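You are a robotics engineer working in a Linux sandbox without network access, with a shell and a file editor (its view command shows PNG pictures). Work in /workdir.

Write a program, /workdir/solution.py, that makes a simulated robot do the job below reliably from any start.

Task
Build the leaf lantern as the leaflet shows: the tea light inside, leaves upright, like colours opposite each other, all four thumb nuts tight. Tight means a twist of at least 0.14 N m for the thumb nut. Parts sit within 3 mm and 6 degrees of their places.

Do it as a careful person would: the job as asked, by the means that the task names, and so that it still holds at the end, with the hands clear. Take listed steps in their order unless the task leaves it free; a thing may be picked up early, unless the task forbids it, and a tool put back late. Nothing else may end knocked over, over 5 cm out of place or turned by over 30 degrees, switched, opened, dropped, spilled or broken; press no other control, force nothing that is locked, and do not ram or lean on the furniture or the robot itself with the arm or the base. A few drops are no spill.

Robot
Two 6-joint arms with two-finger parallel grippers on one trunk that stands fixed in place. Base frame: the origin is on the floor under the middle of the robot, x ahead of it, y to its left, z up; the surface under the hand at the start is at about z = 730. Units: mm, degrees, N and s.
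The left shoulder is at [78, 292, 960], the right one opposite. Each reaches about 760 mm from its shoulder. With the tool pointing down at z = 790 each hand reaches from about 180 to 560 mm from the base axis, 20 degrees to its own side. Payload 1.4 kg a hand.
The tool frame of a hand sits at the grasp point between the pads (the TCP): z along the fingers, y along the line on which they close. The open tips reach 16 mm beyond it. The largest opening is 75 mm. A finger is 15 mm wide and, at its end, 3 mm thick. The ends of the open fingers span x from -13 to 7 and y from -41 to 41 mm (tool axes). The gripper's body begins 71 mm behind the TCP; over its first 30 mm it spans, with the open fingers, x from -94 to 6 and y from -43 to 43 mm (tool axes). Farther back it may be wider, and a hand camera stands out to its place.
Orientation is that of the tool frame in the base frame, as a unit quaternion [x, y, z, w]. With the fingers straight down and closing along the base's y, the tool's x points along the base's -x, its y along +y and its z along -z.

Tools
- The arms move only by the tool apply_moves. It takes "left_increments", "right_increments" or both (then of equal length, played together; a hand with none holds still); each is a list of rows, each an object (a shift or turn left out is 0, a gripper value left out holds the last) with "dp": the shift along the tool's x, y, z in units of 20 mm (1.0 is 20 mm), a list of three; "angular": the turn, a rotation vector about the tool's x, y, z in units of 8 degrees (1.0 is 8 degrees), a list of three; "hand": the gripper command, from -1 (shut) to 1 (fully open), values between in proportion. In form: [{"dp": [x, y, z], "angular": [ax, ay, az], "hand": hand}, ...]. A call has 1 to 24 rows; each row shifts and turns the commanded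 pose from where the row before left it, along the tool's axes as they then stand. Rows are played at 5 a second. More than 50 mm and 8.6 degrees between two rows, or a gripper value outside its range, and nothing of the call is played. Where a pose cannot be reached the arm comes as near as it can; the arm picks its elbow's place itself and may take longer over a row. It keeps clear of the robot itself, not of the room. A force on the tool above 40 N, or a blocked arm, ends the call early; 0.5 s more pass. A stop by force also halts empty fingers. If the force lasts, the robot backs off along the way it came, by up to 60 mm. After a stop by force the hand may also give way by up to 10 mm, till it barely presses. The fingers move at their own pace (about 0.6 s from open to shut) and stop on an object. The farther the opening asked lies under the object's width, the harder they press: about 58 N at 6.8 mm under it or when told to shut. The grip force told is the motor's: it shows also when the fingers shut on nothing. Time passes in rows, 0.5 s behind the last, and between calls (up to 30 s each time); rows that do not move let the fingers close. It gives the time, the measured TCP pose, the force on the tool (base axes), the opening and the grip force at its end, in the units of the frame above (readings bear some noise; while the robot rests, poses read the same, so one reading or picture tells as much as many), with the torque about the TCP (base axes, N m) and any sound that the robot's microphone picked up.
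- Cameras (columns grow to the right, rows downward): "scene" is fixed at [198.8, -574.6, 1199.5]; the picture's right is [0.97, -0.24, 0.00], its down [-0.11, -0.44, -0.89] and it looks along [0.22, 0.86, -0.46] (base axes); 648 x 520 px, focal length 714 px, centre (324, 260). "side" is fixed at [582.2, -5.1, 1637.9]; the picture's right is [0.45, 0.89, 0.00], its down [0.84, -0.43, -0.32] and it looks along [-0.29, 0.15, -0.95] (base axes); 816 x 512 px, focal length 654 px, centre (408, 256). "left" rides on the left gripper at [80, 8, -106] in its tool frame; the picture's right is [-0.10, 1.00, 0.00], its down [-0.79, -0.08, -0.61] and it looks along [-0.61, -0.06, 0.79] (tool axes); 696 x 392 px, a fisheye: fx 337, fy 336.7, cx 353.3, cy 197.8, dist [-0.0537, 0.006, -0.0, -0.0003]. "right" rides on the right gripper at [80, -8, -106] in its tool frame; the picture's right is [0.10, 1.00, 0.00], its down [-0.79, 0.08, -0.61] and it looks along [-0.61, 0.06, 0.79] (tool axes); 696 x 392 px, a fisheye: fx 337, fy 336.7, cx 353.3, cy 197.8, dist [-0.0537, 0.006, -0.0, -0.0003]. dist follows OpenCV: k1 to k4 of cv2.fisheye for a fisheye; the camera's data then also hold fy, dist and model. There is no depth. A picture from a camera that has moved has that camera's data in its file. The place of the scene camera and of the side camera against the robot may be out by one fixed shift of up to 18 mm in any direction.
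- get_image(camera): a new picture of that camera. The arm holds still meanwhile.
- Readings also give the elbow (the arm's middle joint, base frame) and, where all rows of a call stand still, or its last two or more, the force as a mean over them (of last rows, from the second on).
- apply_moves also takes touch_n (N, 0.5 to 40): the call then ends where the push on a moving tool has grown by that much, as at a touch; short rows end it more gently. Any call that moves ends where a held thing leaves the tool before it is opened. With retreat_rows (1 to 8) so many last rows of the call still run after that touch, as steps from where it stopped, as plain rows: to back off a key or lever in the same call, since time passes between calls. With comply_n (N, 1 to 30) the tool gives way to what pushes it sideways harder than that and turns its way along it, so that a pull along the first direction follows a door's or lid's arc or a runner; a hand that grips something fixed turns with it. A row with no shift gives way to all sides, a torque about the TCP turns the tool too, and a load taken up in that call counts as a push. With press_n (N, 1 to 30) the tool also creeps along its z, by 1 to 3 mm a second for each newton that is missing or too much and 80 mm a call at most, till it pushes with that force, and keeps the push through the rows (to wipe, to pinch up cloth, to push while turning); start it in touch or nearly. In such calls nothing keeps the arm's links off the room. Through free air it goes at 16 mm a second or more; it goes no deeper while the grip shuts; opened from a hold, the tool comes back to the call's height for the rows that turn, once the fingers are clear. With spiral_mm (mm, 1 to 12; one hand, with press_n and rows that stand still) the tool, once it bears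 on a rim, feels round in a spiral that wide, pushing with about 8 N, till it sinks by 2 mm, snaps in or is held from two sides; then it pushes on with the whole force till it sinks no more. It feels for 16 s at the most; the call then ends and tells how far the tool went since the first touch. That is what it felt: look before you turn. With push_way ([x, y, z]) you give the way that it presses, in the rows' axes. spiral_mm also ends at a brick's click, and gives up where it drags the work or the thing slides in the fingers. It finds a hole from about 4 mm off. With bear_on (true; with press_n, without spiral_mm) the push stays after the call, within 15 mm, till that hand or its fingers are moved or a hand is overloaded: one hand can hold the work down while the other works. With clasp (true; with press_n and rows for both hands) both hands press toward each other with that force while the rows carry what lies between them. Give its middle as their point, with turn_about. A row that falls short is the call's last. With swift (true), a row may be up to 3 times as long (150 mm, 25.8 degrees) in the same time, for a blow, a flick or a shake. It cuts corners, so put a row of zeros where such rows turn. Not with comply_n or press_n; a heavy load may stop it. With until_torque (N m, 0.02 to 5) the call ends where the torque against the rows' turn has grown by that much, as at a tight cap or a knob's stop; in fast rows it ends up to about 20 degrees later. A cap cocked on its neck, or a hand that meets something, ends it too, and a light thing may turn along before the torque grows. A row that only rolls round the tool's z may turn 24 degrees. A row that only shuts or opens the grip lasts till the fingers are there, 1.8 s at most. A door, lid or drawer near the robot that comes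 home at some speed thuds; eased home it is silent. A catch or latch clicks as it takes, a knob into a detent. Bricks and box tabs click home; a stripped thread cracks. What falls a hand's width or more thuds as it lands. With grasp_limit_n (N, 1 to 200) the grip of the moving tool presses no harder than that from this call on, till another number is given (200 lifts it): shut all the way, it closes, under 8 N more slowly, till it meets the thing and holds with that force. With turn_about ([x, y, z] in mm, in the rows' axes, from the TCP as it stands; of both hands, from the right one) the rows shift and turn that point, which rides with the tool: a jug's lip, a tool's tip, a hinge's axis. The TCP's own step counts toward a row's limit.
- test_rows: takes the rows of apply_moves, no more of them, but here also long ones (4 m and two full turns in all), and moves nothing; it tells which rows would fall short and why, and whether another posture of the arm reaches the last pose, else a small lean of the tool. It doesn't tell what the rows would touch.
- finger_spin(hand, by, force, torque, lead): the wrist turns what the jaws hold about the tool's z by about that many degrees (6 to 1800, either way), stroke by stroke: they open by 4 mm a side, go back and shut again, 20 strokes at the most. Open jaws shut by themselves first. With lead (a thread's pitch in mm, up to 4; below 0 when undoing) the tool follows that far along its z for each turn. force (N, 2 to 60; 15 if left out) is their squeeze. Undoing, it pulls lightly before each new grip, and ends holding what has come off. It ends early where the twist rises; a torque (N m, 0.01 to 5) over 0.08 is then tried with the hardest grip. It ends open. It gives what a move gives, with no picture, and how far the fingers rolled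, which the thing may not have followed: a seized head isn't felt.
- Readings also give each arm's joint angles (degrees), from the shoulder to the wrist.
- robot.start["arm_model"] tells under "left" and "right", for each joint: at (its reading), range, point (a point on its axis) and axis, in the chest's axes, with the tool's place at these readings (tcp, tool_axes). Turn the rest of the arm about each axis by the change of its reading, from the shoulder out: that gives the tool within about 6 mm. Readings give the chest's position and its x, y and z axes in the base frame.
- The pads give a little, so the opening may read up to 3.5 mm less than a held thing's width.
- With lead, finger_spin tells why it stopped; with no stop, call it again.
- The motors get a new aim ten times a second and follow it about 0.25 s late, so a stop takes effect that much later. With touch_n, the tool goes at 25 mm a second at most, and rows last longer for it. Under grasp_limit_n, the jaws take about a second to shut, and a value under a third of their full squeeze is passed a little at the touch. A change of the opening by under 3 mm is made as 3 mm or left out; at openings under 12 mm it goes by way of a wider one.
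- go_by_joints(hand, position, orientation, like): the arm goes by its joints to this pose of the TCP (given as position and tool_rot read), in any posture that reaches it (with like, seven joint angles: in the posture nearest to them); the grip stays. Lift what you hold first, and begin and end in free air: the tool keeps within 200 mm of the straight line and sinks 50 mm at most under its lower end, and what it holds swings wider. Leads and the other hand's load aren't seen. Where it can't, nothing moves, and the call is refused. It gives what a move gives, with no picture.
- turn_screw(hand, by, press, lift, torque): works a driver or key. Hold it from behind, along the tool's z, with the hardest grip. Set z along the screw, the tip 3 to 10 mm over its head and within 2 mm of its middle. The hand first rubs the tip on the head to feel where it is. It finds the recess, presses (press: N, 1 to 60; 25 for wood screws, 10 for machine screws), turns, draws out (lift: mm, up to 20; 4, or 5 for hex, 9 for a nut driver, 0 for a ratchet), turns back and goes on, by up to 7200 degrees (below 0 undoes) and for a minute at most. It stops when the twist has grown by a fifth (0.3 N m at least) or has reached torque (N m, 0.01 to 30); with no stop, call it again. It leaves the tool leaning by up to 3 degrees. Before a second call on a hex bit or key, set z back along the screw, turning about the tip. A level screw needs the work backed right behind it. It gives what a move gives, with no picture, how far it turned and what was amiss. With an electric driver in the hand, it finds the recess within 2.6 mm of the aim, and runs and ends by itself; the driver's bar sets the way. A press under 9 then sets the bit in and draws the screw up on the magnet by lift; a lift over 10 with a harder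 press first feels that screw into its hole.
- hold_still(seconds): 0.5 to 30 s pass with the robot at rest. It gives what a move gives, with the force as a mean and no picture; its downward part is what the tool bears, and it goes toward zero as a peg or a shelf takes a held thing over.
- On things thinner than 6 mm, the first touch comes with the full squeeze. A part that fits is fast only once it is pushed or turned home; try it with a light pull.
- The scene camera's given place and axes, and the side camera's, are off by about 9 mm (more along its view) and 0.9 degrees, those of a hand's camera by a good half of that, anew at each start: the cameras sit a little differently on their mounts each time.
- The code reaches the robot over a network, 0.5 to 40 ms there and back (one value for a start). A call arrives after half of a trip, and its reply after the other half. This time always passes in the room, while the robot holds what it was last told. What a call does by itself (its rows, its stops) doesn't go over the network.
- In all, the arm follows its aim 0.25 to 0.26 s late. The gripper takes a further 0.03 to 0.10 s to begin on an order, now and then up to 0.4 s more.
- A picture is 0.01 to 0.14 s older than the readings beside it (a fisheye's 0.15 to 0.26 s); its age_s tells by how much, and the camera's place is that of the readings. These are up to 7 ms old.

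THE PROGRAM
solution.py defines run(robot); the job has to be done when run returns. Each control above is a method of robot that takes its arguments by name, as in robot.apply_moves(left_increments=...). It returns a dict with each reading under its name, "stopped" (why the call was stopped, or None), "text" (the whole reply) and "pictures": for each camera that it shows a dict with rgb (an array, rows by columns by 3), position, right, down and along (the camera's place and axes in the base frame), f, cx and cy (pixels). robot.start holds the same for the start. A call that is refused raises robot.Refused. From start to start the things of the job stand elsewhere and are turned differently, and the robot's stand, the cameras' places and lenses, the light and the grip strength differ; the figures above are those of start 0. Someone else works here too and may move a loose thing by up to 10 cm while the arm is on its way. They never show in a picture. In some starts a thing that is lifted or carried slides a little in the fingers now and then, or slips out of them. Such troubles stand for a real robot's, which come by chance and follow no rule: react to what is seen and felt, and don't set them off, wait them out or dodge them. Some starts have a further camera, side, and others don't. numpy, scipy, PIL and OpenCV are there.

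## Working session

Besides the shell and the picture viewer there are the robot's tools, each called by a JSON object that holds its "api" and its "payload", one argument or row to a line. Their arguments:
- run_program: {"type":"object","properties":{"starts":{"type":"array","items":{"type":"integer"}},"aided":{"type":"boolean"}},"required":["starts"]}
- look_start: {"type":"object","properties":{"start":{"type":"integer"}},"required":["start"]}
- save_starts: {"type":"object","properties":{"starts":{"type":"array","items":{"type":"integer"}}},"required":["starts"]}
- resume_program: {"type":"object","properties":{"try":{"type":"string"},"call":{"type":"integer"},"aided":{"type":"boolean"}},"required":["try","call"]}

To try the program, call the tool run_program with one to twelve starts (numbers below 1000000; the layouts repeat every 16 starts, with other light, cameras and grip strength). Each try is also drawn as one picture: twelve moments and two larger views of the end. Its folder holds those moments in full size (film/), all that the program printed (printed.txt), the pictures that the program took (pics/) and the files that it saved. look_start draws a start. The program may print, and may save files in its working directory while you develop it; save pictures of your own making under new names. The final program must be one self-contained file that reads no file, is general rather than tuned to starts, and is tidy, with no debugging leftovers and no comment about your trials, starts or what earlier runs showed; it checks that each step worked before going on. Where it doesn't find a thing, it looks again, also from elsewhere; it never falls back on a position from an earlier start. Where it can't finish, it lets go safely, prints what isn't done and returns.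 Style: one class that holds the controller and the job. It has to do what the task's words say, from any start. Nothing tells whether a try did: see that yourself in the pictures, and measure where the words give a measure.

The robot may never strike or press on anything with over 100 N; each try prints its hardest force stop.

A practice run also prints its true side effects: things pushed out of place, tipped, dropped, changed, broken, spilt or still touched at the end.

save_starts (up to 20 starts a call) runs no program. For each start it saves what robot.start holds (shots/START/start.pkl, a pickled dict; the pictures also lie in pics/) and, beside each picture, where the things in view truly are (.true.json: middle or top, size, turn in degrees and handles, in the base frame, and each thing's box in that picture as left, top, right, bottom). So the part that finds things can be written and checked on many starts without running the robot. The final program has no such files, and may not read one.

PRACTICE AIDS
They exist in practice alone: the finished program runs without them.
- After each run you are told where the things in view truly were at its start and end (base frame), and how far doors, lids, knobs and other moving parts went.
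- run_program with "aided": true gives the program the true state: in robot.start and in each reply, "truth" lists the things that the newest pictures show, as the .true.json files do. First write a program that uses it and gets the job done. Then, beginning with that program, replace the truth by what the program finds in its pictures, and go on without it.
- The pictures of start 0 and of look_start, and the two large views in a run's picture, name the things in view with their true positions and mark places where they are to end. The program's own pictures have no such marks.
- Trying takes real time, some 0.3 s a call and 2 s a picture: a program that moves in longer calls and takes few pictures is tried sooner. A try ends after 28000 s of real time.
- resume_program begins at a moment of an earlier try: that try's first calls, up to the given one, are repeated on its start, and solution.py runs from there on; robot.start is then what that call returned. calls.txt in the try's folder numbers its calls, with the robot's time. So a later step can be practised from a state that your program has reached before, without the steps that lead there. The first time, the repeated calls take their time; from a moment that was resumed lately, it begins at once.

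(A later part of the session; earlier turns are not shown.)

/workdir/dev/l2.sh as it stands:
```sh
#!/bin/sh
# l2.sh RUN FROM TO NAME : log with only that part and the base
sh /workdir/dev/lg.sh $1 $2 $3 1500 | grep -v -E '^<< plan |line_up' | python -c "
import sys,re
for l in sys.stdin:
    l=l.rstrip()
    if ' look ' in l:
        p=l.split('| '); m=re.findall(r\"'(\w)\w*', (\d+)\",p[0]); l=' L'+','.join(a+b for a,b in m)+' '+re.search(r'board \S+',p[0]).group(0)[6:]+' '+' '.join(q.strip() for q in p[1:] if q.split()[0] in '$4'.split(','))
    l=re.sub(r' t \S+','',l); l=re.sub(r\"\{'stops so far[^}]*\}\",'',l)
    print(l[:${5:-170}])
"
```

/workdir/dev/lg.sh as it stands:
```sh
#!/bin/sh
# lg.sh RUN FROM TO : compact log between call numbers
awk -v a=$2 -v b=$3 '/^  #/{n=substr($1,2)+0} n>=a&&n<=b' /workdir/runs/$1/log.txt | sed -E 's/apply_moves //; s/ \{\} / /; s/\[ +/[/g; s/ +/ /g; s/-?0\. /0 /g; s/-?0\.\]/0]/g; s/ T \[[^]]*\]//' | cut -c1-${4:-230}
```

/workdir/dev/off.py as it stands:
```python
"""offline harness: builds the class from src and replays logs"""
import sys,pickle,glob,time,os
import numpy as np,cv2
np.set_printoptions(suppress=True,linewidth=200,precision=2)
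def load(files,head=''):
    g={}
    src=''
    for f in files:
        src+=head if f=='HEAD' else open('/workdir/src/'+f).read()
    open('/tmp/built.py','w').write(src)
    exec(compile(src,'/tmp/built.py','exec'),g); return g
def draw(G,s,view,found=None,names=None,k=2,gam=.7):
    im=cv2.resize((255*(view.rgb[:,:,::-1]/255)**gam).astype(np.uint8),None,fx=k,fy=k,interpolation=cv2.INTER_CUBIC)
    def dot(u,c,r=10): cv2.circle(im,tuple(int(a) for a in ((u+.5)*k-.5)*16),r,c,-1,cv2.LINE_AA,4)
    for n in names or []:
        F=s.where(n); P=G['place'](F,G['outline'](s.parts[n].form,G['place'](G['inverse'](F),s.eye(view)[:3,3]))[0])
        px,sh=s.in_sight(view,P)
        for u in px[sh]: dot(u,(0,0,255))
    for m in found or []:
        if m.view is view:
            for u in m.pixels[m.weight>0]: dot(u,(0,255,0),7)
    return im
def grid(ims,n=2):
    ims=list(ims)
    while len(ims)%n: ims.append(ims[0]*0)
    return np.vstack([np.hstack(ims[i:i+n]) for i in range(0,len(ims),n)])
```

{"api": "run_program", "payload": {
  "starts": [81,84,93,94,86,90,91,92,85,80,95,89]
}}

```text
start 81: the program ran to its end; ended at 1771 s after 1473 calls; force stops 0; side effects: none; picture: runs/034_start81/film.png
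truly, at the start (base frame, mm): battery tea light middle [380.0, -340.0, 755.0], turned -19.0 degrees; grooved post middle [400.0, 287.0, 789.0], turned -90.0 degrees; lantern pane middle [443.0, -263.0, 788.0], turned -90.0 degrees; grooved post middle [400.0, 232.0, 789.0], turned -90.0 degrees; lantern pane middle [533.0, -263.0, 788.0], turned -90.0 degrees; grooved post middle [400.0, 177.0, 789.0], turned -90.0 degrees; lantern pane middle [578.0, -263.0, 788.0], turned -90.0 degrees; grooved post middle [400.0, 122.0, 789.0], turned -90.0 degrees; lantern pane middle [488.0, -263.0, 788.0], turned -90.0 degrees; lantern roof middle [512.0, 176.0, 749.0], turned -14.0 degrees; lantern dome middle [302.0, -321.0, 757.0], turned 83.0 degrees; thumb nut middle [341.0, 77.0, 746.0], turned -170.0 degrees; thumb nut middle [342.0, -53.0, 746.0], turned -168.0 degrees; thumb nut middle [403.0, 2.0, 746.0], turned -112.0 degrees; thumb nut middle [393.0, -56.0, 746.0], turned 22.0 degrees; lantern work board middle [450.0, -28.0, 745.0], turned -90.0 degrees
truly, at the end (base frame, mm): battery tea light middle [505.0, -30.0, 768.0], turned -11.0 degrees; grooved post middle [555.0, -78.0, 801.0], turned -179.0 degrees; lantern pane middle [554.0, -29.0, 800.0], turned -90.0 degrees; grooved post middle [555.0, 22.0, 801.0], turned -90.0 degrees; lantern pane middle [505.0, -79.0, 800.0], turned 180.0 degrees; grooved post middle [455.0, -79.0, 801.0], turned -178.0 degrees; lantern pane middle [454.0, -29.0, 800.0], turned -90.0 degrees; grooved post middle [455.0, 21.0, 801.0], turned 179.0 degrees; lantern pane middle [504.0, 21.0, 800.0], turned -180.0 degrees; lantern roof middle [506.0, -29.0, 862.0], turned 0.0 degrees; lantern dome middle [506.0, -29.0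, 882.0], turned 159.0 degrees; thumb nut middle [555.0, 22.0, 863.0], turned -126.0 degrees; thumb nut middle [455.0, -79.0, 863.0], turned 101.0 degrees; thumb nut middle [455.0, 21.0, 863.0], turned -174.0 degrees; thumb nut middle [555.0, -78.0, 863.0], turned -153.0 degrees; leaf pane middle [446.0, 458.0, 739.0], turned 0.0 degrees
survey 32; light 66; clear 129; bring 159; light 159; post3 216; post2 268; post1 310; post0 348; pane0 397; pane1 438; pane2 479; pane3 522; roof 550; faste 663; faste 766; faste 884; faste 1010; faste 1096; faste 1159; faste 1266; faste 1343; faste 1360; faste 1377; faste 1396; faste 1412; bring 1437; dome 1471; The lantern is built.
stand 1473; 3815 s real, 181 cpu

start 84: the program ran to its end; ended at 1810 s after 1521 calls; force stops 0; side effects: none; picture: runs/034_start84/film.png
truly, at the start (base frame, mm): battery tea light middle [410.0, -379.0, 755.0], turned -89.0 degrees; grooved post middle [350.0, 287.0, 789.0], turned -90.0 degrees; lantern pane middle [393.0, -263.0, 788.0], turned -90.0 degrees; grooved post middle [350.0, 232.0, 789.0], turned -90.0 degrees; lantern pane middle [483.0, -263.0, 788.0], turned -90.0 degrees; grooved post middle [350.0, 177.0, 789.0], turned -90.0 degrees; lantern pane middle [528.0, -263.0, 788.0], turned -90.0 degrees; grooved post middle [350.0, 122.0, 789.0], turned -90.0 degrees; lantern pane middle [438.0, -263.0, 788.0], turned -90.0 degrees; lantern roof middle [498.0, 178.0, 749.0], turned -53.0 degrees; lantern dome middle [479.0, -161.0, 757.0], turned 86.0 degrees; thumb nut middle [358.0, -102.0, 747.0], turned -28.0 degrees; thumb nut middle [353.0, 43.0, 747.0], turned -167.0 degrees; thumb nut middle [336.0, -7.0, 746.0], turned 51.0 degrees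; thumb nut middle [295.0, -113.0, 746.0], turned -90.0 degrees; lantern work board middle [400.0, -28.0, 745.0], turned -90.0 degrees
truly, at the end (base frame, mm): battery tea light middle [458.0, -25.0, 768.0], turned -17.0 degrees; grooved post middle [507.0, 25.0, 801.0], turned -90.0 degrees; lantern pane middle [407.0, -26.0, 800.0], turned -90.0 degrees; grooved post middle [407.0, -75.0, 801.0], turned -179.0 degrees; lantern pane middle [457.0, 25.0, 800.0], turned 180.0 degrees; grooved post middle [407.0, 24.0, 801.0], turned -180.0 degrees; lantern pane middle [507.0, -25.0, 800.0], turned -90.0 degrees; grooved post middle [506.0, -75.0, 801.0], turned -180.0 degrees; lantern pane middle [457.0, -75.0, 800.0], turned -180.0 degrees; lantern roof middle [457.0, -26.0, 862.0], turned -90.0 degrees; lantern dome middle [457.0, -25.0, 882.0], turned 101.0 degrees; thumb nut middle [407.0, -75.0, 863.0], turned 96.0 degrees; thumb nut middle [506.0, 25.0, 863.0], turned -88.0 degrees; thumb nut middle [406.0, 25.0, 863.0], turned 46.0 degrees; thumb nut middle [507.0, -75.0, 863.0], turned 80.0 degrees; leaf pane middle [396.0, 458.0, 739.0], turned 0.0 degrees
survey 32; light 69; clear 69; bring 69; light 69; post0 122; post3 169; post2 217; post1 265; pane3 317; pane2 358; pane1 397; pane0 442; roof 470; faste 595; faste 728; faste 909; faste 1012; faste 1104; faste 1155; faste 1310; faste 1390; faste 1409; faste 1429; faste 1448; faste 1466; bring 1486; dome 1519; The lantern is built.
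stand 1521; 3793 s real, 159 cpu

start 93: the program ran to its end; ended at 1807 s after 1497 calls; force stops 0; side effects: none; picture: runs/034_start93/film.png
truly, at the start (base frame, mm): battery tea light middle [287.0, -47.0, 755.0], turned 139.0 degrees; grooved post middle [350.0, 287.0, 789.0], turned -90.0 degrees; lantern pane middle [394.0, -263.0, 788.0], turned -90.0 degrees; grooved post middle [350.0, 232.0, 789.0], turned -90.0 degrees; lantern pane middle [484.0, -263.0, 788.0], turned -90.0 degrees; grooved post middle [350.0, 177.0, 789.0], turned -90.0 degrees; lantern pane middle [529.0, -263.0, 788.0], turned -90.0 degrees; grooved post middle [350.0, 122.0, 789.0], turned -90.0 degrees; lantern pane middle [439.0, -263.0, 788.0], turned -90.0 degrees; lantern roof middle [513.0, 149.0, 749.0], turned 3.0 degrees; lantern dome middle [343.0, -361.0, 757.0], turned 95.0 degrees; thumb nut middle [295.0, 52.0, 746.0], turned -90.0 degrees; thumb nut middle [343.0, -91.0, 746.0], turned 26.0 degrees; thumb nut middle [347.0, -137.0, 746.0], turned 20.0 degrees; thumb nut middle [340.0, -15.0, 746.0], turned 96.0 degrees; lantern work board middle [400.0, -28.0, 745.0], turned -90.0 degrees
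truly, at the end (base frame, mm): battery tea light middle [457.0, -27.0, 768.0], turned 146.0 degrees; grooved post middle [506.0, 23.0, 801.0], turned -91.0 degrees; lantern pane middle [406.0, -27.0, 800.0], turned -90.0 degrees; grooved post middle [406.0, -77.0, 801.0], turned -89.0 degrees; lantern pane middle [457.0, 23.0, 800.0], turned 180.0 degrees; grooved post middle [406.0, 22.0, 801.0], turned -91.0 degrees; lantern pane middle [505.0, -27.0, 800.0], turned -90.0 degrees; grooved post middle [506.0, -77.0, 801.0], turned -180.0 degrees; lantern pane middle [455.0, -77.0, 800.0], turned 180.0 degrees; lantern roof middle [456.0, -28.0, 862.0], turned 0.0 degrees; lantern dome middle [457.0, -28.0, 882.0], turned 140.0 degrees; thumb nut middle [406.0, 23.0, 863.0], turned -134.0 degrees; thumb nut middle [506.0, 23.0, 863.0], turned 125.0 degrees; thumb nut middle [506.0, -77.0, 863.0], turned -113.0 degrees; thumb nut middle [406.0, -77.0, 863.0], turned -141.0 degrees; leaf pane middle [396.0, 458.0, 739.0], turned 0.0 degrees
survey 32; light 68; clear 68; bring 68; light 68; post0 118; post3 171; post2 218; post1 259; pane3 312; pane2 359; pane1 404; pane0 445; roof 476; faste 607; faste 716; faste 916; faste 1027; faste 1111; faste 1175; faste 1277; faste 1360; faste 1379; faste 1398; faste 1418; faste 1438; bring 1462; dome 1494; The lantern is built.
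stand 1497; 3779 s real, 166 cpu

start 94: the program ran to its end; ended at 1750 s after 1455 calls; force stops 0; side effects: none; picture: runs/034_start94/film.png
truly, at the start (base frame, mm): battery tea light middle [232.0, 106.0, 755.0], turned 138.0 degrees; grooved post middle [300.0, 337.0, 789.0], turned -90.0 degrees; lantern pane middle [344.0, -213.0, 788.0], turned -90.0 degrees; grooved post middle [300.0, 282.0, 789.0], turned -90.0 degrees; lantern pane middle [434.0, -213.0, 788.0], turned -90.0 degrees; grooved post middle [300.0, 227.0, 789.0], turned -90.0 degrees; lantern pane middle [479.0, -213.0, 788.0], turned -90.0 degrees; grooved post middle [300.0, 172.0, 789.0], turned -90.0 degrees; lantern pane middle [389.0, -213.0, 788.0], turned -90.0 degrees; lantern roof middle [422.0, 292.0, 749.0], turned -51.0 degrees; lantern dome middle [222.0, -264.0, 757.0], turned -161.0 degrees; thumb nut middle [298.0, 113.0, 746.0], turned -153.0 degrees; thumb nut middle [301.0, 30.0, 746.0], turned 122.0 degrees; thumb nut middle [245.0, -8.0, 746.0], turned -90.0 degrees; thumb nut middle [295.0, -86.0, 746.0], turned -167.0 degrees; lantern work board middle [350.0, 22.0, 745.0], turned -90.0 degrees
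truly, at the end (base frame, mm): battery tea light middle [406.0, 24.0, 768.0], turned -164.0 degrees; grooved post middle [355.0, -26.0, 801.0], turned 180.0 degrees; lantern pane middle [456.0, 24.0, 800.0], turned -90.0 degrees; grooved post middle [456.0, 73.0, 801.0], turned -89.0 degrees; lantern pane middle [405.0, -27.0, 800.0], turned 180.0 degrees; grooved post middle [356.0, 73.0, 801.0], turned 180.0 degrees; lantern pane middle [355.0, 23.0, 800.0], turned -90.0 degrees; grooved post middle [455.0, -27.0, 801.0], turned 179.0 degrees; lantern pane middle [405.0, 73.0, 800.0], turned 180.0 degrees; lantern roof middle [406.0, 23.0, 862.0], turned -90.0 degrees; lantern dome middle [405.0, 23.0, 882.0], turned 154.0 degrees; thumb nut middle [355.0, 74.0, 863.0], turned 145.0 degrees; thumb nut middle [355.0, -26.0, 863.0], turned 123.0 degrees; thumb nut middle [455.0, 73.0, 863.0], turned 34.0 degrees; thumb nut middle [455.0, -27.0, 863.0], turned -44.0 degrees; leaf pane middle [346.0, 508.0, 739.0], turned 0.0 degrees
survey 32; light 76; clear 98; bring 118; light 118; post0 161; post2 205; post3 262; post1 303; pane0 357; pane1 406; pane2 468; pane3 510; roof 540; faste 649; faste 760; faste 871; faste 990; faste 1081; faste 1130; faste 1230; faste 1310; faste 1330; faste 1350; faste 1370; faste 1390; bring 1420; dome 1452; The lantern is built.
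stand 1455; 3727 s real, 171 cpu

start 86: the program ran to its end; ended at 2050 s after 1584 calls; force stops 0; side effects: none; picture: runs/034_start86/film.png
truly, at the start (base frame, mm): battery tea light middle [191.0, 38.0, 755.0], turned -123.0 degrees; grooved post middle [300.0, 287.0, 789.0], turned -90.0 degrees; lantern pane middle [344.0, -263.0, 788.0], turned -90.0 degrees; grooved post middle [300.0, 232.0, 789.0], turned -90.0 degrees; lantern pane middle [434.0, -263.0, 788.0], turned -90.0 degrees; grooved post middle [300.0, 177.0, 789.0], turned -90.0 degrees; lantern pane middle [479.0, -263.0, 788.0], turned -90.0 degrees; grooved post middle [300.0, 122.0, 789.0], turned -90.0 degrees; lantern pane middle [389.0, -263.0, 788.0], turned -90.0 degrees; lantern roof middle [417.0, 218.0, 749.0], turned 92.0 degrees; lantern dome middle [249.0, -386.0, 757.0], turned -15.0 degrees; thumb nut middle [299.0, 58.0, 746.0], turned -121.0 degrees; thumb nut middle [284.0, -33.0, 746.0], turned 175.0 degrees; thumb nut middle [302.0, -87.0, 746.0], turned 162.0 degrees; thumb nut middle [245.0, -35.0, 746.0], turned -118.0 degrees; lantern work board middle [350.0, -28.0, 745.0], turned -90.0 degrees
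truly, at the end (base frame, mm): battery tea light middle [406.0, -23.0, 768.0], turned -167.0 degrees; grooved post middle [356.0, 25.0, 801.0], turned -90.0 degrees; lantern pane middle [456.0, -24.0, 800.0], turned -89.0 degrees; grooved post middle [356.0, -74.0, 801.0], turned -91.0 degrees; lantern pane middle [406.0, -75.0, 800.0], turned -180.0 degrees; grooved post middle [455.0, 26.0, 801.0], turned -90.0 degrees; lantern pane middle [356.0, -25.0, 800.0], turned -90.0 degrees; grooved post middle [456.0, -74.0, 801.0], turned -180.0 degrees; lantern pane middle [406.0, 26.0, 800.0], turned -180.0 degrees; lantern roof middle [406.0, -25.0, 862.0], turned 90.0 degrees; lantern dome middle [406.0, -25.0, 882.0], turned 90.0 degrees; thumb nut middle [455.0, 26.0, 863.0], turned -24.0 degrees; thumb nut middle [355.0, 26.0, 863.0], turned 50.0 degrees; thumb nut middle [356.0, -74.0, 863.0], turned -128.0 degrees; thumb nut middle [456.0, -74.0, 863.0], turned -153.0 degrees; leaf pane middle [346.0, 458.0, 739.0], turned 0.0 degrees
survey 32; [!41 the tea light was not between the fingers] clear 55; bring 55; light 92; post0 134; [!148 the post slipped out of the fingers] post1 230; post2 283; post3 328; pane0 371; pane1 423; pane2 464; pane3 509; roof 540; [!580 the thumb nut is not on its rod] [!615 the thumb nut has not stayed as it was put] faste 739; [!750 the thumb nut slipped out of the fingers] faste 862; faste 978; faste 1086; faste 1175; faste 1237; faste 1343; faste 1413; faste 1437; [!1454 the left hand did not get there: stopped in row 4 (left hand): the hel] faste 1479; faste 1502; faste 1521; bring 1541; dome 1582; The lantern is built.
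stand 1584; 3957 s real, 232 cpu

start 90: the program ran to its end; ended at 1903 s after 1531 calls; force stops 0; side effects: none; picture: runs/034_start90/film.png
truly, at the start (base frame, mm): battery tea light middle [263.0, 159.0, 752.0], turned 131.0 degrees; grooved post middle [400.0, 437.0, 789.0], turned -90.0 degrees; lantern pane middle [443.0, -113.0, 788.0], turned -90.0 degrees; grooved post middle [400.0, 382.0, 789.0], turned -90.0 degrees; lantern pane middle [533.0, -113.0, 788.0], turned -90.0 degrees; grooved post middle [400.0, 327.0, 789.0], turned -90.0 degrees; lantern pane middle [578.0, -113.0, 788.0], turned -90.0 degrees; grooved post middle [400.0, 272.0, 789.0], turned -90.0 degrees; lantern pane middle [488.0, -113.0, 788.0], turned -90.0 degrees; lantern roof middle [553.0, 369.0, 749.0], turned -105.0 degrees; lantern dome middle [530.0, -219.0, 757.0], turned -69.0 degrees; thumb nut middle [411.0, 109.0, 747.0], turned -42.0 degrees; thumb nut middle [361.0, 175.0, 746.0], turned -80.0 degrees; thumb nut middle [345.0, 92.0, 746.0], turned -90.0 degrees; thumb nut middle [406.0, 38.0, 747.0], turned -46.0 degrees; leaf pane middle [446.0, 608.0, 739.0], turned 0.0 degrees
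truly, at the end (base frame, mm): battery tea light middle [506.0, 122.0, 768.0], turned 157.0 degrees; grooved post middle [455.0, 172.0, 801.0], turned -89.0 degrees; lantern pane middle [555.0, 122.0, 800.0], turned -90.0 degrees; grooved post middle [456.0, 72.0, 801.0], turned -179.0 degrees; lantern pane middle [505.0, 72.0, 800.0], turned 180.0 degrees; grooved post middle [555.0, 172.0, 801.0], turned -90.0 degrees; lantern pane middle [455.0, 122.0, 800.0], turned -90.0 degrees; grooved post middle [555.0, 72.0, 801.0], turned -90.0 degrees; lantern pane middle [505.0, 172.0, 800.0], turned 180.0 degrees; lantern roof middle [506.0, 122.0, 862.0], turned -180.0 degrees; lantern dome middle [507.0, 121.0, 882.0], turned -22.0 degrees; thumb nut middle [455.0, 172.0, 863.0], turned -16.0 degrees; thumb nut middle [555.0, 172.0, 863.0], turned 15.0 degrees; thumb nut middle [456.0, 72.0, 863.0], turned 86.0 degrees; thumb nut middle [556.0, 72.0, 863.0], turned 76.0 degrees; leaf pane middle [446.0, 608.0, 739.0], turned 0.0 degrees
survey 32; light 69; clear 138; bring 171; light 171; post0 219; post1 262; post2 305; post3 364; pane0 415; pane1 457; pane2 499; pane3 555; roof 593; faste 692; faste 798; faste 903; faste 1014; faste 1091; faste 1152; faste 1288; faste 1375; faste 1394; faste 1414; faste 1433; faste 1453; bring 1482; dome 1528; The lantern is built.
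stand 1531; 3986 s real, 196 cpu

start 91: the program ran to its end; ended at 1954 s after 1615 calls; force stops 0; side effects: none; picture: runs/034_start91/film.png
truly, at the start (base frame, mm): battery tea light middle [338.0, -103.0, 755.0], turned -75.0 degrees; grooved post middle [450.0, 237.0, 789.0], turned -90.0 degrees; lantern pane middle [493.0, -313.0, 788.0], turned -90.0 degrees; grooved post middle [450.0, 182.0, 789.0], turned -90.0 degrees; lantern pane middle [583.0, -313.0, 788.0], turned -90.0 degrees; grooved post middle [450.0, 127.0, 789.0], turned -90.0 degrees; lantern pane middle [628.0, -313.0, 788.0], turned -90.0 degrees; grooved post middle [450.0, 72.0, 789.0], turned -90.0 degrees; lantern pane middle [538.0, -313.0, 788.0], turned -90.0 degrees; lantern roof middle [589.0, 133.0, 749.0], turned 79.0 degrees; lantern dome middle [368.0, -420.0, 757.0], turned 42.0 degrees; thumb nut middle [535.0, 22.0, 747.0], turned 38.0 degrees; thumb nut middle [446.0, -28.0, 746.0], turned 57.0 degrees; thumb nut middle [491.0, -189.0, 746.0], turned 121.0 degrees; thumb nut middle [437.0, -128.0, 746.0], turned -28.0 degrees; leaf pane middle [496.0, 408.0, 739.0], turned 0.0 degrees
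truly, at the end (base frame, mm): battery tea light middle [555.0, -78.0, 768.0], turned -77.0 degrees; grooved post middle [606.0, -28.0, 801.0], turned -89.0 degrees; lantern pane middle [555.0, -29.0, 800.0], turned -180.0 degrees; grooved post middle [506.0, -128.0, 801.0], turned -180.0 degrees; lantern pane middle [506.0, -78.0, 800.0], turned 90.0 degrees; grooved post middle [506.0, -29.0, 801.0], turned -90.0 degrees; lantern pane middle [557.0, -128.0, 800.0], turned 0.0 degrees; grooved post middle [606.0, -128.0, 801.0], turned -88.0 degrees; lantern pane middle [606.0, -78.0, 800.0], turned 90.0 degrees; lantern roof middle [556.0, -78.0, 862.0], turned 90.0 degrees; lantern dome middle [556.0, -79.0, 882.0], turned 88.0 degrees; thumb nut middle [506.0, -28.0, 863.0], turned 3.0 degrees; thumb nut middle [506.0, -128.0, 863.0], turned -116.0 degrees; thumb nut middle [606.0, -128.0, 863.0], turned -35.0 degrees; thumb nut middle [606.0, -28.0, 863.0], turned 78.0 degrees; leaf pane middle [496.0, 408.0, 739.0], turned 0.0 degrees
survey 32; light 73; clear 140; bring 191; light 191; post0 243; post3 294; post2 337; post1 386; pane1 437; pane0 481; pane3 537; pane2 596; roof 640; faste 760; faste 868; [!873 the thumb nut is not where it was] faste 1023; faste 1135; faste 1218; faste 1276; faste 1383; faste 1457; faste 1478; faste 1502; faste 1525; faste 1549; bring 1576; dome 1613; The lantern is built.
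stand 1615; 4020 s real, 185 cpu

start 92: the program ran to its end; ended at 1435 s after 910 calls; force stops 0; side effects: none; picture: runs/034_start92/film.png
truly, at the start (base frame, mm): battery tea light middle [315.0, -1.0, 752.0], turned -65.0 degrees; grooved post middle [450.0, 287.0, 789.0], turned -90.0 degrees; lantern pane middle [493.0, -263.0, 788.0], turned -90.0 degrees; grooved post middle [450.0, 232.0, 789.0], turned -90.0 degrees; lantern pane middle [583.0, -263.0, 788.0], turned -90.0 degrees; grooved post middle [450.0, 177.0, 789.0], turned -90.0 degrees; lantern pane middle [628.0, -263.0, 788.0], turned -90.0 degrees; grooved post middle [450.0, 122.0, 789.0], turned -90.0 degrees; lantern pane middle [538.0, -263.0, 788.0], turned -90.0 degrees; lantern roof middle [633.0, 274.0, 749.0], turned 91.0 degrees; lantern dome middle [370.0, -250.0, 757.0], turned 64.0 degrees; thumb nut middle [397.0, -30.0, 746.0], turned -91.0 degrees; thumb nut middle [437.0, 9.0, 746.0], turned -136.0 degrees; thumb nut middle [455.0, 52.0, 747.0], turned -15.0 degrees; thumb nut middle [470.0, -133.0, 746.0], turned 7.0 degrees; lantern work board middle [500.0, -28.0, 745.0], turned -90.0 degrees
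truly, at the end (base frame, mm): battery tea light middle [407.0, -42.0, 767.0], turned -88.0 degrees; grooved post middle [450.0, -97.0, 801.0], turned -96.0 degrees; lantern pane middle [455.0, -48.0, 800.0], turned -97.0 degrees; grooved post middle [460.0, 2.0, 801.0], turned -98.0 degrees; lantern pane middle [400.0, -92.0, 800.0], turned 174.0 degrees; grooved post middle [350.0, -86.0, 800.0], turned 173.0 degrees; lantern pane middle [633.0, -263.0, 788.0], turned -90.0 degrees; grooved post middle [361.0, 13.0, 800.0], turned -96.0 degrees; lantern pane middle [411.0, 8.0, 800.0], turned 174.0 degrees; lantern roof middle [633.0, 274.0, 749.0], turned 92.0 degrees; lantern dome middle [370.0, -250.0, 757.0], turned 64.0 degrees; thumb nut middle [362.0, 147.0, 746.0], turned -121.0 degrees; thumb nut middle [362.0, 99.0, 746.0], turned -136.0 degrees; thumb nut middle [507.0, 146.0, 746.0], turned 109.0 degrees; thumb nut middle [427.0, -158.0, 746.0], turned 37.0 degrees; leaf pane middle [496.0, 458.0, 739.0], turned 0.0 degrees
survey 32; light 69; clear 154; bring 189; light 189; post3 243; post2 289; post1 335; post0 378; pane0 435; pane1 477; pane2 525; [!530 the pane is not where it was] [!584 the pane is nowhere to be seen] [!638 the pane is nowhere to be seen] [!692 the pane is nowhere to be seen] [!746 the pane is nowhere to be seen] [!800 the pane is nowhere to be seen] [!854 the pane is nowhere to be seen] [!908 the pane is nowhere to be seen] The lantern is not finished: the panes and all after that are not done, because the pane is nowhere to be seen.
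stand 910; 2176 s real, 558 cpu

start 85: the program ran to its end; ended at 1925 s after 1585 calls; force stops 0; side effects: none; picture: runs/034_start85/film.png
truly, at the start (base frame, mm): battery tea light middle [331.0, -211.0, 755.0], turned -70.0 degrees; grooved post middle [450.0, 337.0, 789.0], turned -90.0 degrees; lantern pane middle [493.0, -213.0, 788.0], turned -90.0 degrees; grooved post middle [450.0, 282.0, 789.0], turned -90.0 degrees; lantern pane middle [583.0, -213.0, 788.0], turned -90.0 degrees; grooved post middle [450.0, 227.0, 789.0], turned -90.0 degrees; lantern pane middle [628.0, -213.0, 788.0], turned -90.0 degrees; grooved post middle [450.0, 172.0, 789.0], turned -90.0 degrees; lantern pane middle [538.0, -213.0, 788.0], turned -90.0 degrees; lantern roof middle [607.0, 341.0, 749.0], turned 135.0 degrees; lantern dome middle [332.0, -73.0, 757.0], turned 172.0 degrees; thumb nut middle [469.0, 130.0, 746.0], turned -121.0 degrees; thumb nut middle [470.0, -74.0, 747.0], turned -29.0 degrees; thumb nut middle [396.0, 47.0, 746.0], turned 113.0 degrees; thumb nut middle [441.0, 76.0, 746.0], turned -83.0 degrees; leaf pane middle [496.0, 508.0, 739.0], turned 0.0 degrees
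truly, at the end (base frame, mm): battery tea light middle [556.0, 22.0, 768.0], turned -64.0 degrees; grooved post middle [606.0, 71.0, 801.0], turned -92.0 degrees; lantern pane middle [606.0, 21.0, 800.0], turned -90.0 degrees; grooved post middle [606.0, -28.0, 801.0], turned -91.0 degrees; lantern pane middle [556.0, -29.0, 800.0], turned 0.0 degrees; grooved post middle [506.0, -29.0, 801.0], turned -179.0 degrees; lantern pane middle [506.0, 21.0, 800.0], turned 90.0 degrees; grooved post middle [506.0, 72.0, 801.0], turned -180.0 degrees; lantern pane middle [556.0, 72.0, 800.0], turned 180.0 degrees; lantern roof middle [556.0, 21.0, 862.0], turned 90.0 degrees; lantern dome middle [557.0, 21.0, 882.0], turned 164.0 degrees; thumb nut middle [505.0, -29.0, 863.0], turned 45.0 degrees; thumb nut middle [605.0, -29.0, 863.0], turned 76.0 degrees; thumb nut middle [506.0, 71.0, 863.0], turned 46.0 degrees; thumb nut middle [606.0, 71.0, 863.0], turned 81.0 degrees; leaf pane middle [496.0, 508.0, 739.0], turned 0.0 degrees
survey 32; clear 116; bring 148; light 184; post2 242; post3 302; post1 355; post0 412; pane0 466; pane1 509; pane2 557; pane3 605; roof 642; faste 763; faste 868; faste 1004; faste 1114; faste 1200; faste 1250; faste 1351; faste 1432; faste 1449; faste 1465; faste 1489; faste 1508; bring 1539; dome 1582; The lantern is built.
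stand 1585; 3915 s real, 185 cpu

start 80: the program ran to its end; ended at 1848 s after 1480 calls; force stops 0; side effects: none; picture: runs/034_start80/film.png
truly, at the start (base frame, mm): battery tea light middle [293.0, -74.0, 755.0], turned 100.0 degrees; grooved post middle [300.0, 437.0, 789.0], turned -90.0 degrees; lantern pane middle [343.0, -113.0, 788.0], turned -90.0 degrees; grooved post middle [300.0, 382.0, 789.0], turned -90.0 degrees; lantern pane middle [433.0, -113.0, 788.0], turned -90.0 degrees; grooved post middle [300.0, 327.0, 789.0], turned -90.0 degrees; lantern pane middle [478.0, -113.0, 788.0], turned -90.0 degrees; grooved post middle [300.0, 272.0, 789.0], turned -90.0 degrees; lantern pane middle [388.0, -113.0, 788.0], turned -90.0 degrees; lantern roof middle [422.0, 301.0, 750.0], turned 138.0 degrees; lantern dome middle [190.0, 109.0, 757.0], turned 77.0 degrees; thumb nut middle [251.0, 66.0, 746.0], turned -65.0 degrees; thumb nut middle [290.0, 24.0, 746.0], turned 5.0 degrees; thumb nut middle [288.0, 148.0, 746.0], turned 158.0 degrees; thumb nut middle [293.0, 106.0, 746.0], turned -101.0 degrees; lantern base middle [405.0, 122.0, 803.0], turned -90.0 degrees
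truly, at the end (base frame, mm): battery tea light middle [405.0, 122.0, 768.0], turned -9.0 degrees; grooved post middle [454.0, 73.0, 801.0], turned -180.0 degrees; lantern pane middle [455.0, 122.0, 800.0], turned -90.0 degrees; grooved post middle [355.0, 172.0, 801.0], turned -90.0 degrees; lantern pane middle [405.0, 72.0, 800.0], turned -180.0 degrees; grooved post middle [355.0, 72.0, 801.0], turned -180.0 degrees; lantern pane middle [355.0, 122.0, 800.0], turned -90.0 degrees; grooved post middle [455.0, 172.0, 801.0], turned -89.0 degrees; lantern pane middle [405.0, 172.0, 800.0], turned 180.0 degrees; lantern roof middle [405.0, 122.0, 862.0], turned 90.0 degrees; lantern dome middle [406.0, 122.0, 882.0], turned 136.0 degrees; thumb nut middle [355.0, 172.0, 863.0], turned -60.0 degrees; thumb nut middle [455.0, 72.0, 863.0], turned 103.0 degrees; thumb nut middle [455.0, 172.0, 863.0], turned -179.0 degrees; thumb nut middle [355.0, 72.0, 863.0], turned -172.0 degrees; leaf pane middle [346.0, 608.0, 739.0], turned 0.0 degrees
survey 32; clear 51; bring 77; light 137; post3 191; post0 230; post1 269; post2 315; pane0 357; pane1 403; pane2 447; pane3 496; roof 540; faste 663; faste 766; [!811 the thumb nut is not on its rod] faste 892; faste 1024; faste 1096; faste 1157; faste 1255; faste 1340; faste 1359; faste 1375; faste 1394; faste 1417; bring 1440; [!1442 the left hand did not get there: out of reach] [!1445 the left hand did not get there: out of reach] dome 1477; The lantern is built.
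stand 1480; 3851 s real, 208 cpu

start 95: the program ran to its end; ended at 1881 s after 1576 calls; force stops 0; side effects: none; picture: runs/034_start95/film.png
truly, at the start (base frame, mm): battery tea light middle [335.0, -114.0, 755.0], turned 34.0 degrees; grooved post middle [450.0, 287.0, 789.0], turned -90.0 degrees; lantern pane middle [493.0, -263.0, 788.0], turned -90.0 degrees; grooved post middle [450.0, 232.0, 789.0], turned -90.0 degrees; lantern pane middle [583.0, -263.0, 788.0], turned -90.0 degrees; grooved post middle [450.0, 177.0, 789.0], turned -90.0 degrees; lantern pane middle [628.0, -263.0, 788.0], turned -90.0 degrees; grooved post middle [450.0, 122.0, 789.0], turned -90.0 degrees; lantern pane middle [538.0, -263.0, 788.0], turned -90.0 degrees; lantern roof middle [553.0, 216.0, 749.0], turned -4.0 degrees; lantern dome middle [340.0, -202.0, 757.0], turned 87.0 degrees; thumb nut middle [447.0, 53.0, 746.0], turned 48.0 degrees; thumb nut middle [504.0, 79.0, 746.0], turned -101.0 degrees; thumb nut middle [401.0, -27.0, 746.0], turned 117.0 degrees; thumb nut middle [456.0, -47.0, 747.0], turned -17.0 degrees; leaf pane middle [496.0, 458.0, 739.0], turned 0.0 degrees
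truly, at the end (base frame, mm): battery tea light middle [555.0, -26.0, 768.0], turned 29.0 degrees; grooved post middle [605.0, -77.0, 801.0], turned -88.0 degrees; lantern pane middle [605.0, -27.0, 800.0], turned -90.0 degrees; grooved post middle [605.0, 23.0, 801.0], turned -89.0 degrees; lantern pane middle [556.0, -77.0, 800.0], turned 0.0 degrees; grooved post middle [505.0, -76.0, 801.0], turned 178.0 degrees; lantern pane middle [506.0, -26.0, 800.0], turned 90.0 degrees; grooved post middle [506.0, 23.0, 801.0], turned -89.0 degrees; lantern pane middle [555.0, 23.0, 800.0], turned 180.0 degrees; lantern roof middle [556.0, -27.0, 862.0], turned 0.0 degrees; lantern dome middle [557.0, -27.0, 882.0], turned 102.0 degrees; thumb nut middle [505.0, 24.0, 863.0], turned 56.0 degrees; thumb nut middle [605.0, 23.0, 863.0], turned 71.0 degrees; thumb nut middle [505.0, -76.0, 863.0], turned 30.0 degrees; thumb nut middle [605.0, -77.0, 863.0], turned 156.0 degrees; leaf pane middle [496.0, 458.0, 739.0], turned 0.0 degrees
survey 32; light 77; clear 148; bring 197; light 197; post3 238; post2 285; post1 326; post0 376; pane0 422; pane1 480; pane2 534; pane3 586; roof 629; faste 737; faste 852; faste 980; faste 1089; faste 1178; faste 1240; faste 1347; faste 1427; faste 1445; faste 1463; faste 1485; faste 1506; bring 1539; dome 1574; The lantern is built.
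stand 1576; 3885 s real, 192 cpu

start 89: the program ran to its end; ended at 1806 s after 1526 calls; force stops 0; side effects: none; picture: runs/034_start89/film.png
truly, at the start (base frame, mm): battery tea light middle [456.0, -70.0, 755.0], turned 114.0 degrees; grooved post middle [350.0, 387.0, 789.0], turned -90.0 degrees; lantern pane middle [393.0, -163.0, 788.0], turned -90.0 degrees; grooved post middle [350.0, 332.0, 789.0], turned -90.0 degrees; lantern pane middle [483.0, -163.0, 788.0], turned -90.0 degrees; grooved post middle [350.0, 277.0, 789.0], turned -90.0 degrees; lantern pane middle [528.0, -163.0, 788.0], turned -90.0 degrees; grooved post middle [350.0, 222.0, 789.0], turned -90.0 degrees; lantern pane middle [438.0, -163.0, 788.0], turned -90.0 degrees; lantern roof middle [498.0, 319.0, 749.0], turned 77.0 degrees; lantern dome middle [293.0, -167.0, 757.0], turned -25.0 degrees; thumb nut middle [324.0, 186.0, 746.0], turned -169.0 degrees; thumb nut middle [336.0, -13.0, 746.0], turned 148.0 degrees; thumb nut middle [374.0, 178.0, 746.0], turned 153.0 degrees; thumb nut middle [343.0, 76.0, 746.0], turned 82.0 degrees; lantern work board middle [400.0, 72.0, 745.0], turned -90.0 degrees
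truly, at the end (base frame, mm): battery tea light middle [458.0, 72.0, 768.0], turned 174.0 degrees; grooved post middle [406.0, 122.0, 801.0], turned 179.0 degrees; lantern pane middle [506.0, 72.0, 800.0], turned -90.0 degrees; grooved post middle [406.0, 22.0, 801.0], turned -180.0 degrees; lantern pane middle [457.0, 22.0, 800.0], turned -179.0 degrees; grooved post middle [506.0, 122.0, 801.0], turned -89.0 degrees; lantern pane middle [406.0, 71.0, 800.0], turned -90.0 degrees; grooved post middle [506.0, 22.0, 801.0], turned 179.0 degrees; lantern pane middle [457.0, 121.0, 800.0], turned -180.0 degrees; lantern roof middle [457.0, 72.0, 862.0], turned 0.0 degrees; lantern dome middle [457.0, 73.0, 882.0], turned -38.0 degrees; thumb nut middle [406.0, 22.0, 863.0], turned -77.0 degrees; thumb nut middle [506.0, 22.0, 863.0], turned -123.0 degrees; thumb nut middle [406.0, 122.0, 863.0], turned 90.0 degrees; thumb nut middle [506.0, 122.0, 863.0], turned 130.0 degrees; leaf pane middle [396.0, 558.0, 739.0], turned 0.0 degrees
survey 32; light 63; clear 83; bring 110; light 110; post0 172; post1 223; post2 267; post3 313; pane0 365; pane1 405; pane2 447; pane3 488; roof 527; faste 632; faste 746; faste 893; faste 1031; faste 1119; faste 1192; faste 1302; faste 1383; faste 1400; faste 1418; faste 1436; faste 1456; bring 1480; dome 1523; The lantern is built.
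stand 1526; 3906 s real, 178 cpu
```

```bash
cd /workdir; sh dev/l2.sh 034_start92 525 545 pane3 200 | cut -c1-170 | head -24; grep -n "pane3 " runs/034_start92/log.txt | grep -v "<< plan\|>> " | head -3 | cut -c1-100; grep "^missing" runs/034_start92/log.txt | tr ';' '\n' | grep pane; cd dev; python rp.py 034_start92 ../v/a1.png 528,2.2,pane3,60 530,2.2,pane3,60
```

```text
 #526 left 11 w 74.4 F [0.5, 0.3, 0.7]
>> pick right pane3 <[-2.26 4.17 107.11] z[0.17 -0.32 -0.93] yaw -177>
>> travel right <[121.86 -237.35 138.83] z[0.36 0.17 -0.92] yaw -86> 22
 #527 right 17 w 21.8 F [0.4, -0.9, 0.7]
 Lr528 0.95 pane3 0.44/86 [0.02 -0.32 0.02 -0.24 -0.01 -1.66]
<< regain pane3 True 0.5s
 Lr528 0.96 pane3 0.62/152 [0.57 0.73 0 0.43 -0.01 0.06]
 #529 right 2 w 21.8 F [-0.1, -0.2, 1.5]
<< follow_board False 0.0s
 Lr530 0.45 pane3 0.57/110 [0.16 -0.26 0 1.38 0 -0.44]
<< regain pane3 True 0.3s
<< follow_board True 0.1s
 Lr530 0.76 pane3 0.37/72 [-1.08 -0.17 0 -0.26 0 -0.25]
>> lose pane3 is not where it was
!! TROUBLE 530 the pane is not where it was
>> recover
>> back_off left
>> back_off right
>> install [pane0 pane3] seat<[-50 0 11.] z[0 0 1.] yaw 90>
>> search pane3
>> travel right <[11.84 -241.61 165. ] z[0.21 0 -0.98] yaw 180> 75
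 #531 right 15 w 74.7 F [0.1, 0.1, 0.2]
 Lr532 0.66 
>> travel right <[-13.7 -119.48 165. ] z[0.36 -0.3 -0.88] yaw 140> 75
26:   look [(None, 4), (None, 6), (None, 8), (None, 10), (None, 12), (None, 14), (None, 16), (None, 
27:missing [] red {'pane0', 'pane3'} left <[-211.98  453.93  231.06] z[ 0.08  0.03 -1.  ] yaw 179>; 
842:   look [('right', 528)] board 0.95 right [-1.09  0.59  0.4  -0.1  -0.07 -0.  ] | pane3 0.44/86 
missing [] red {'pane0', 'pane3'} left <[-211.98  453.93  231.06] z[ 0.08  0.03 -1.  ] yaw 179>
 pane0 <[  -4.63 -234.88   -0.03] z[-0.04  0.    1.  ] yaw 90>
 pane1 <[  40.54 -234.97   -0.01] z[-0.04 -0.    1.  ] yaw 90>
 pane2 <[  85.63 -235.01   -0.  ] z[-0.04 -0.    1.  ] yaw 90>
 pane3 <[ 130.63 -235.08    0.  ] z[-0.04  0.    1.  ] yaw 90>
```

View /workdir/v/a1.png

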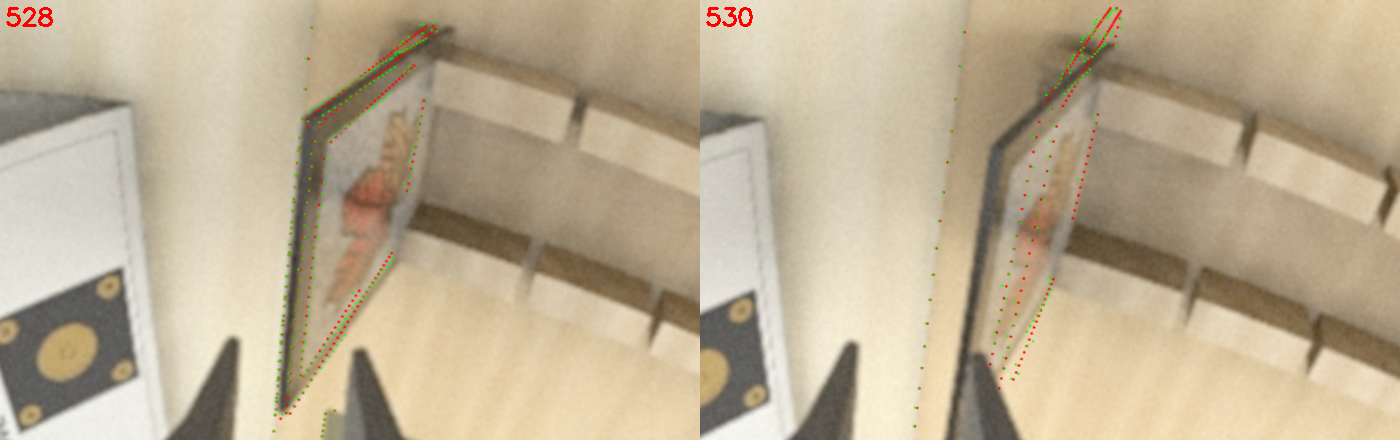

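```bash
cd /workdir; sh dev/lg.sh 034_start92 527 600 400 | grep "look\|follow\|locate" | sed -E 's/\| (base|light|post.|pane[012]) [^|]*//g' | cut -c1-130 | head -44; grep "look \[('right', 4[89]" runs/034_start92/log.txt | sed -E 's/\| (base|light|post.) [^|]*//g' | cut -c1-200 | head -7
```

```text
 look [('right', 528)] board 0.95 right [-1.09 0.59 0.4 -0.1 -0.07 0 ] | pane3 0.44/86 [0.02 -0.32 0.02 -0.24 -0.01 -1.66] 
 look [('right', 528)] board 0.96 right [-0.08 0.02 0.13 0 0 0.01] | pane3 0.62/152 [0.57 0.73 0 0.43 -0.01 0.06] 
<< follow_board False 0.0s
 look [('right', 530)] board 0.45 right [-0.2 -0.78 -0.35 0.17 0 0.03] | pane3 0.57/110 [0.16 -0.26 0 1.38 0 -0.44] 
<< follow_board True 0.1s
 look [('right', 530)] board 0.76 right [-4.68 -6.95 3.72 -0.14 -0.01 -0.12] | pane3 0.37/72 [-1.08 -0.17 0 -0.26 0 -0.25] 
 look [('right', 532)] board 0.66 right [0.19 -1.85 0.14 0.15 0.03 -0.01] 
 look [('right', 534)] board 0.73 right [1.3 -1.85 0.39 0.41 0.15 -0.34] 
 look [('right', 536)] board 0.78 right [1.36 -0.26 -0.12 0.04 0.21 0 ] 
 look [('left', 538)] board 0.96 left [1.65 -3.31 0.12 0.29 0.34 0.54] 
<< locate pane3 False 3.6s
 look [('left', 540)] board 0.96 left [1.68 -3.48 -0.28 0.34 0.13 0.35] 
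 look [('left', 542)] board 0.88 left [1.9 -2.5 -0.52 0.26 0.02 0.25] 
 look [('left', 544)] board 0.93 left [0.76 -2.29 -0.46 0.19 -0.03 0.5 ] 
 look [('left', 546)] board 0.99 left [-2.42 -0.1 -0.49 -0.26 -0.32 0.35] 
<< locate pane3 False 7.2s
<< follow_board True 0.1s
 look [('left', 548)] board 0.97 left [-0.23 -8.52 -0.26 -0.04 0.13 0 ] 
 look [('left', 550)] board 0.95 left [-2.14 -0.32 0.05 0.08 -0.16 0.17] 
 look [('left', 552)] board 1.00 left [-0.96 0.45 -0.43 -0.14 -0.22 0.08] 
 look [('left', 554)] board 0.97 left [-0.77 0.89 -0.25 -0.28 -0.08 0.26] 
<< locate pane3 False 11.2s
 look [('left', 556)] board 0.98 left [-0.67 -0.91 0.12 0.07 -0.09 0.07] 
 look [('left', 558)] board 0.99 left [1.55 -0.55 -0.45 0.2 0.09 0.27] 
 look [('left', 560)] board 0.95 left [-0.28 -0.59 -0.38 0.13 -0.1 -0.05] 
 look [('right', 562)] board 0.85 right [-1.34 -0.34 -0.37 -0.06 -0.33 0.03] 
<< locate pane3 False 14.7s
 look [('right', 564)] board 0.97 right [-0.59 -1.48 -0.2 0.13 -0.02 0.16] 
 look [('right', 566)] board 0.98 right [-0.68 -0.94 -0.04 0.07 -0.03 0.18] 
 look [('right', 568)] board 0.94 right [-0.25 -0.52 -0.51 0.04 -0.09 0.05] 
 look [('right', 570)] board 0.99 right [0.72 -0.36 -0.11 0.04 -0.01 0.29] 
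<< locate pane3 False 17.3s
 look [('right', 572)] board 0.96 right [1.83 -0.71 -0.29 0.04 0.16 0.2 ] 
 look [('right', 574)] board 0.91 right [-1.02 -0.34 -0.1 0.1 -0.13 -0.03] 
 look [('right', 576)] board 0.91 right [-0.12 -0.83 -0.4 0.21 -0.1 0.1 ] 
 look [('right', 578)] board 0.96 right [1.1 -1.28 0.06 0.09 0.15 0.32] 
<< locate pane3 False 19.5s
 look [('right', 580)] board 0.96 right [0.71 -1.38 -0.27 0.12 0.13 0.15] 
 look [('right', 582)] board 0.99 right [-0.85 0.85 -0.5 -0.23 -0.07 0.16] 
 look [('right', 584)] board 0.82 right [-0.61 -0.31 -0.25 -0.06 -0.18 0.18] 
 look [('right', 586)] board 0.96 right [0.48 -1.71 -0.03 0.03 0.1 0.09] 
 look [('right', 588)] board 0.97 right [0.47 -1.55 0.82 0.27 0.18 -0.08] 
 look [('right', 590)] board 0.90 right [0.21 -1.21 -0.26 0.25 -0.01 0.08] 
 look [('left', 592)] board 0.90 left [0.6 -0.95 0.12 -0.01 0.14 0.19] 
   look [('right', 481)] board 0.97 right [-0.3  -0.03  0.04 -0.    0.    0.  ] | pane2 0.66/94 [0.6  0.1  0.   0.37 0.   0.24] | pane1 0.66/6 [-0.11 -0.07  0.    0.02 -0.03  0.17] 
   look [('right', 483)] board 1.00 right [-1.11  0.08 -0.07 -0.05 -0.02 -0.07] | pane2 0.71/99 [ 0.44  0.06 -0.    0.04  0.    0.01] 
   look [('right', 493)] board 0.79 right [ 0.26  1.09  0.22 -0.25  0.08 -0.01] | pane2 0.98/40 [-1.68  0.64 -0.11  0.41  0.79 -0.35] | pane0 0.88/31 [-0.02  0.31  0.21 -0.08 -0.03  0.19] | pane1 1.00
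   look [('right', 496), ('left', 497)] board 0.99 right [-0.37  1.1  -0.25 -0.15 -0.21 -0.11] left [ 0.14  0.03 -0.04  0.02  0.04 -0.02] | pane2 0.98/194 [ 0.06 -0.82 -0.13 -0.51 -1.25  0.02] | pane0
   look [('right', 499), ('left', 500)] board 0.99 right [ 0.51  0.5  -0.17 -0.    0.   -0.12] left [ 0.08 -0.01 -0.03  0.02  0.03 -0.03] | pane2 0.96/182 [-0.01  0.11 -0.02  0.09 -0.05  0.05] | pane0
```

```bash
cd /workdir; f() { sh dev/l2.sh 034_start$1 $2 $3 $4 260 | grep -v "^<< offset\|^>> back\|^>> travel\|^>> recov" | cut -c1-${5:-150}; }; f 86 570 592 nut0,nut1,nut2,nut3 | head -30; echo ...; f 86 606 630 nut0,nut1,nut2,nut3 | head -24
```

```text
 #570 right 3 w 31.7 F [0.8, 0.1, -0.6]
>> run_down nut2
<< plan_strokes nut2 {cost=50.74 name=nut2 hand=right grip=<[-1.22 0 21.06] z[0.17 0 -0.98] yaw 180> first=120 last=-60 pin=None anchor=[105.38 -50.23
 #571 right 21 w 34.6 F [3.4, 1.5, 0.6]
 Lr572 0.92 nut2 0.50/66 [-0.08 0.09 0.17 0 0 0 ]
 #573 right 4 w 34.6 F [0.2, 0.2, 0.9]
 Lr574 0.92 nut2 0.40/67 [0.06 0.07 -0.08 0 0 0 ]
 #575 right 1 {'grasp_limit_n': 200} w 19.2 F [1.5, 1.3, 2.5]
 #576 right 19 {'swift': True} w 19.2 F [2.4, 1.5, 4.3]
 stroke nut2 (120.0, -60.0) felt [-0.01] left 5.20/0.67
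 #577 right 1 w 19.2 F [-1.0, -0.4, 0.2]
 #578 right 1 w 34.3 F [-2.0, -0.5, -0.4]
 #579 right 15 {'swift': True} w 34.3 F [-2.3, -1.6, -1.2]
 Lr580 0.89 nut2 0.43/68 [0.03 -0.02 -0.05 0 0 0 ]
>> lose nut2 is not on its rod
!! TROUBLE 580 the thumb nut is not on its rod
 #581 right 2 w 34.3 F [-1.1, 0.3, 0.3]
>> install [nut0 nut1 nut2 nut3] seat<[50 -50 122.6] z[0 0 1.] yaw 0>
>> search nut2
 #582 right 21 w 74.9 F [2.5, 0.5, 0.5]
 Lr583 0.96 
 #584 left 8 w 74.9 F [-2.6, 1.2, -0.8]
 Ll585 1.00 
 #586 right 15 w 74.9 F [-0.7, 0.4, 0.0]
 Lr587 0.99 
 #588 left 7 w 74.9 F [1.9, -0.8, -0.3]
 Ll589 0.88 
<< locate nut2 True 1.6s
>> fetch [nut0 nut1 nut2 nut3] seat<[50 -50 122.6] z[0 0 1.] yaw 0>
>> set_aside nut2 seat<[50 -50 122.6] z[0 0 1.] yaw 0>
...
 #607 right 3 w 19.5 F [-0.5, -0.9, -0.3]
 #608 right 2 w 19.5 F [0.5, 0.1, 1.6]
 Lr609 0.99 nut2 0.36/61 [-0.21 0.03 0.24 0.02 0.13 0.02]
<< regain nut2 True 0.4s
 Lr609 0.99 nut2 0.64/65 [-0.08 0.02 -0.02 0.04 0.07 0 ]
 #610 right 3 w 19.5 F [-0.3, -0.9, -0.3]
 Lr611 0.92 nut2 0.60/65 [-0.03 0.11 -0.15 0.07 0.06 0.03]
<< regain nut2 True 0.4s
 Lr611 0.92 nut2 0.67/67 [0.01 0.07 -0.01 0.03 -0.03 0.03]
 #612 right 4 w 19.5 F [0.7, 1.6, -0.2]
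 Lr613 1.00 nut2 0.58/67 [-0.03 -0.02 -0.02 -0.01 0.04 0 ]
>> let_go right nut2 seat<[-72.2 46.8 7.36] z[0.14 0.87 0.47] yaw 82>
 #614 right 1 w 32.5 F [0.6, 0.3, -0.6]
 #615 right 2 w 32.5 F [0.2, 0.1, -1.0]
>> lose nut2 has not stayed as it was put
!! TROUBLE 615 the thumb nut has not stayed as it was put
 #616 right 2 w 32.5 F [-0.9, 0.4, 0.5]
>> install [nut0 nut1 nut2 nut3] seat<[50 -50 122.6] z[0 0 1.] yaw 0>
>> search nut2
 #617 right 24 w 32.5 F [-1.6, 0.6, -1.8]
 #618 right 3 w 32.5 F [-0.1, -0.2, -0.5]
 #619 left 21 w 74.9 F [0.6, 0.2, 0.6]
 Ll620 0.98 
 #621 left 15 w 74.9 F [1.1, -0.6, -1.0]
```

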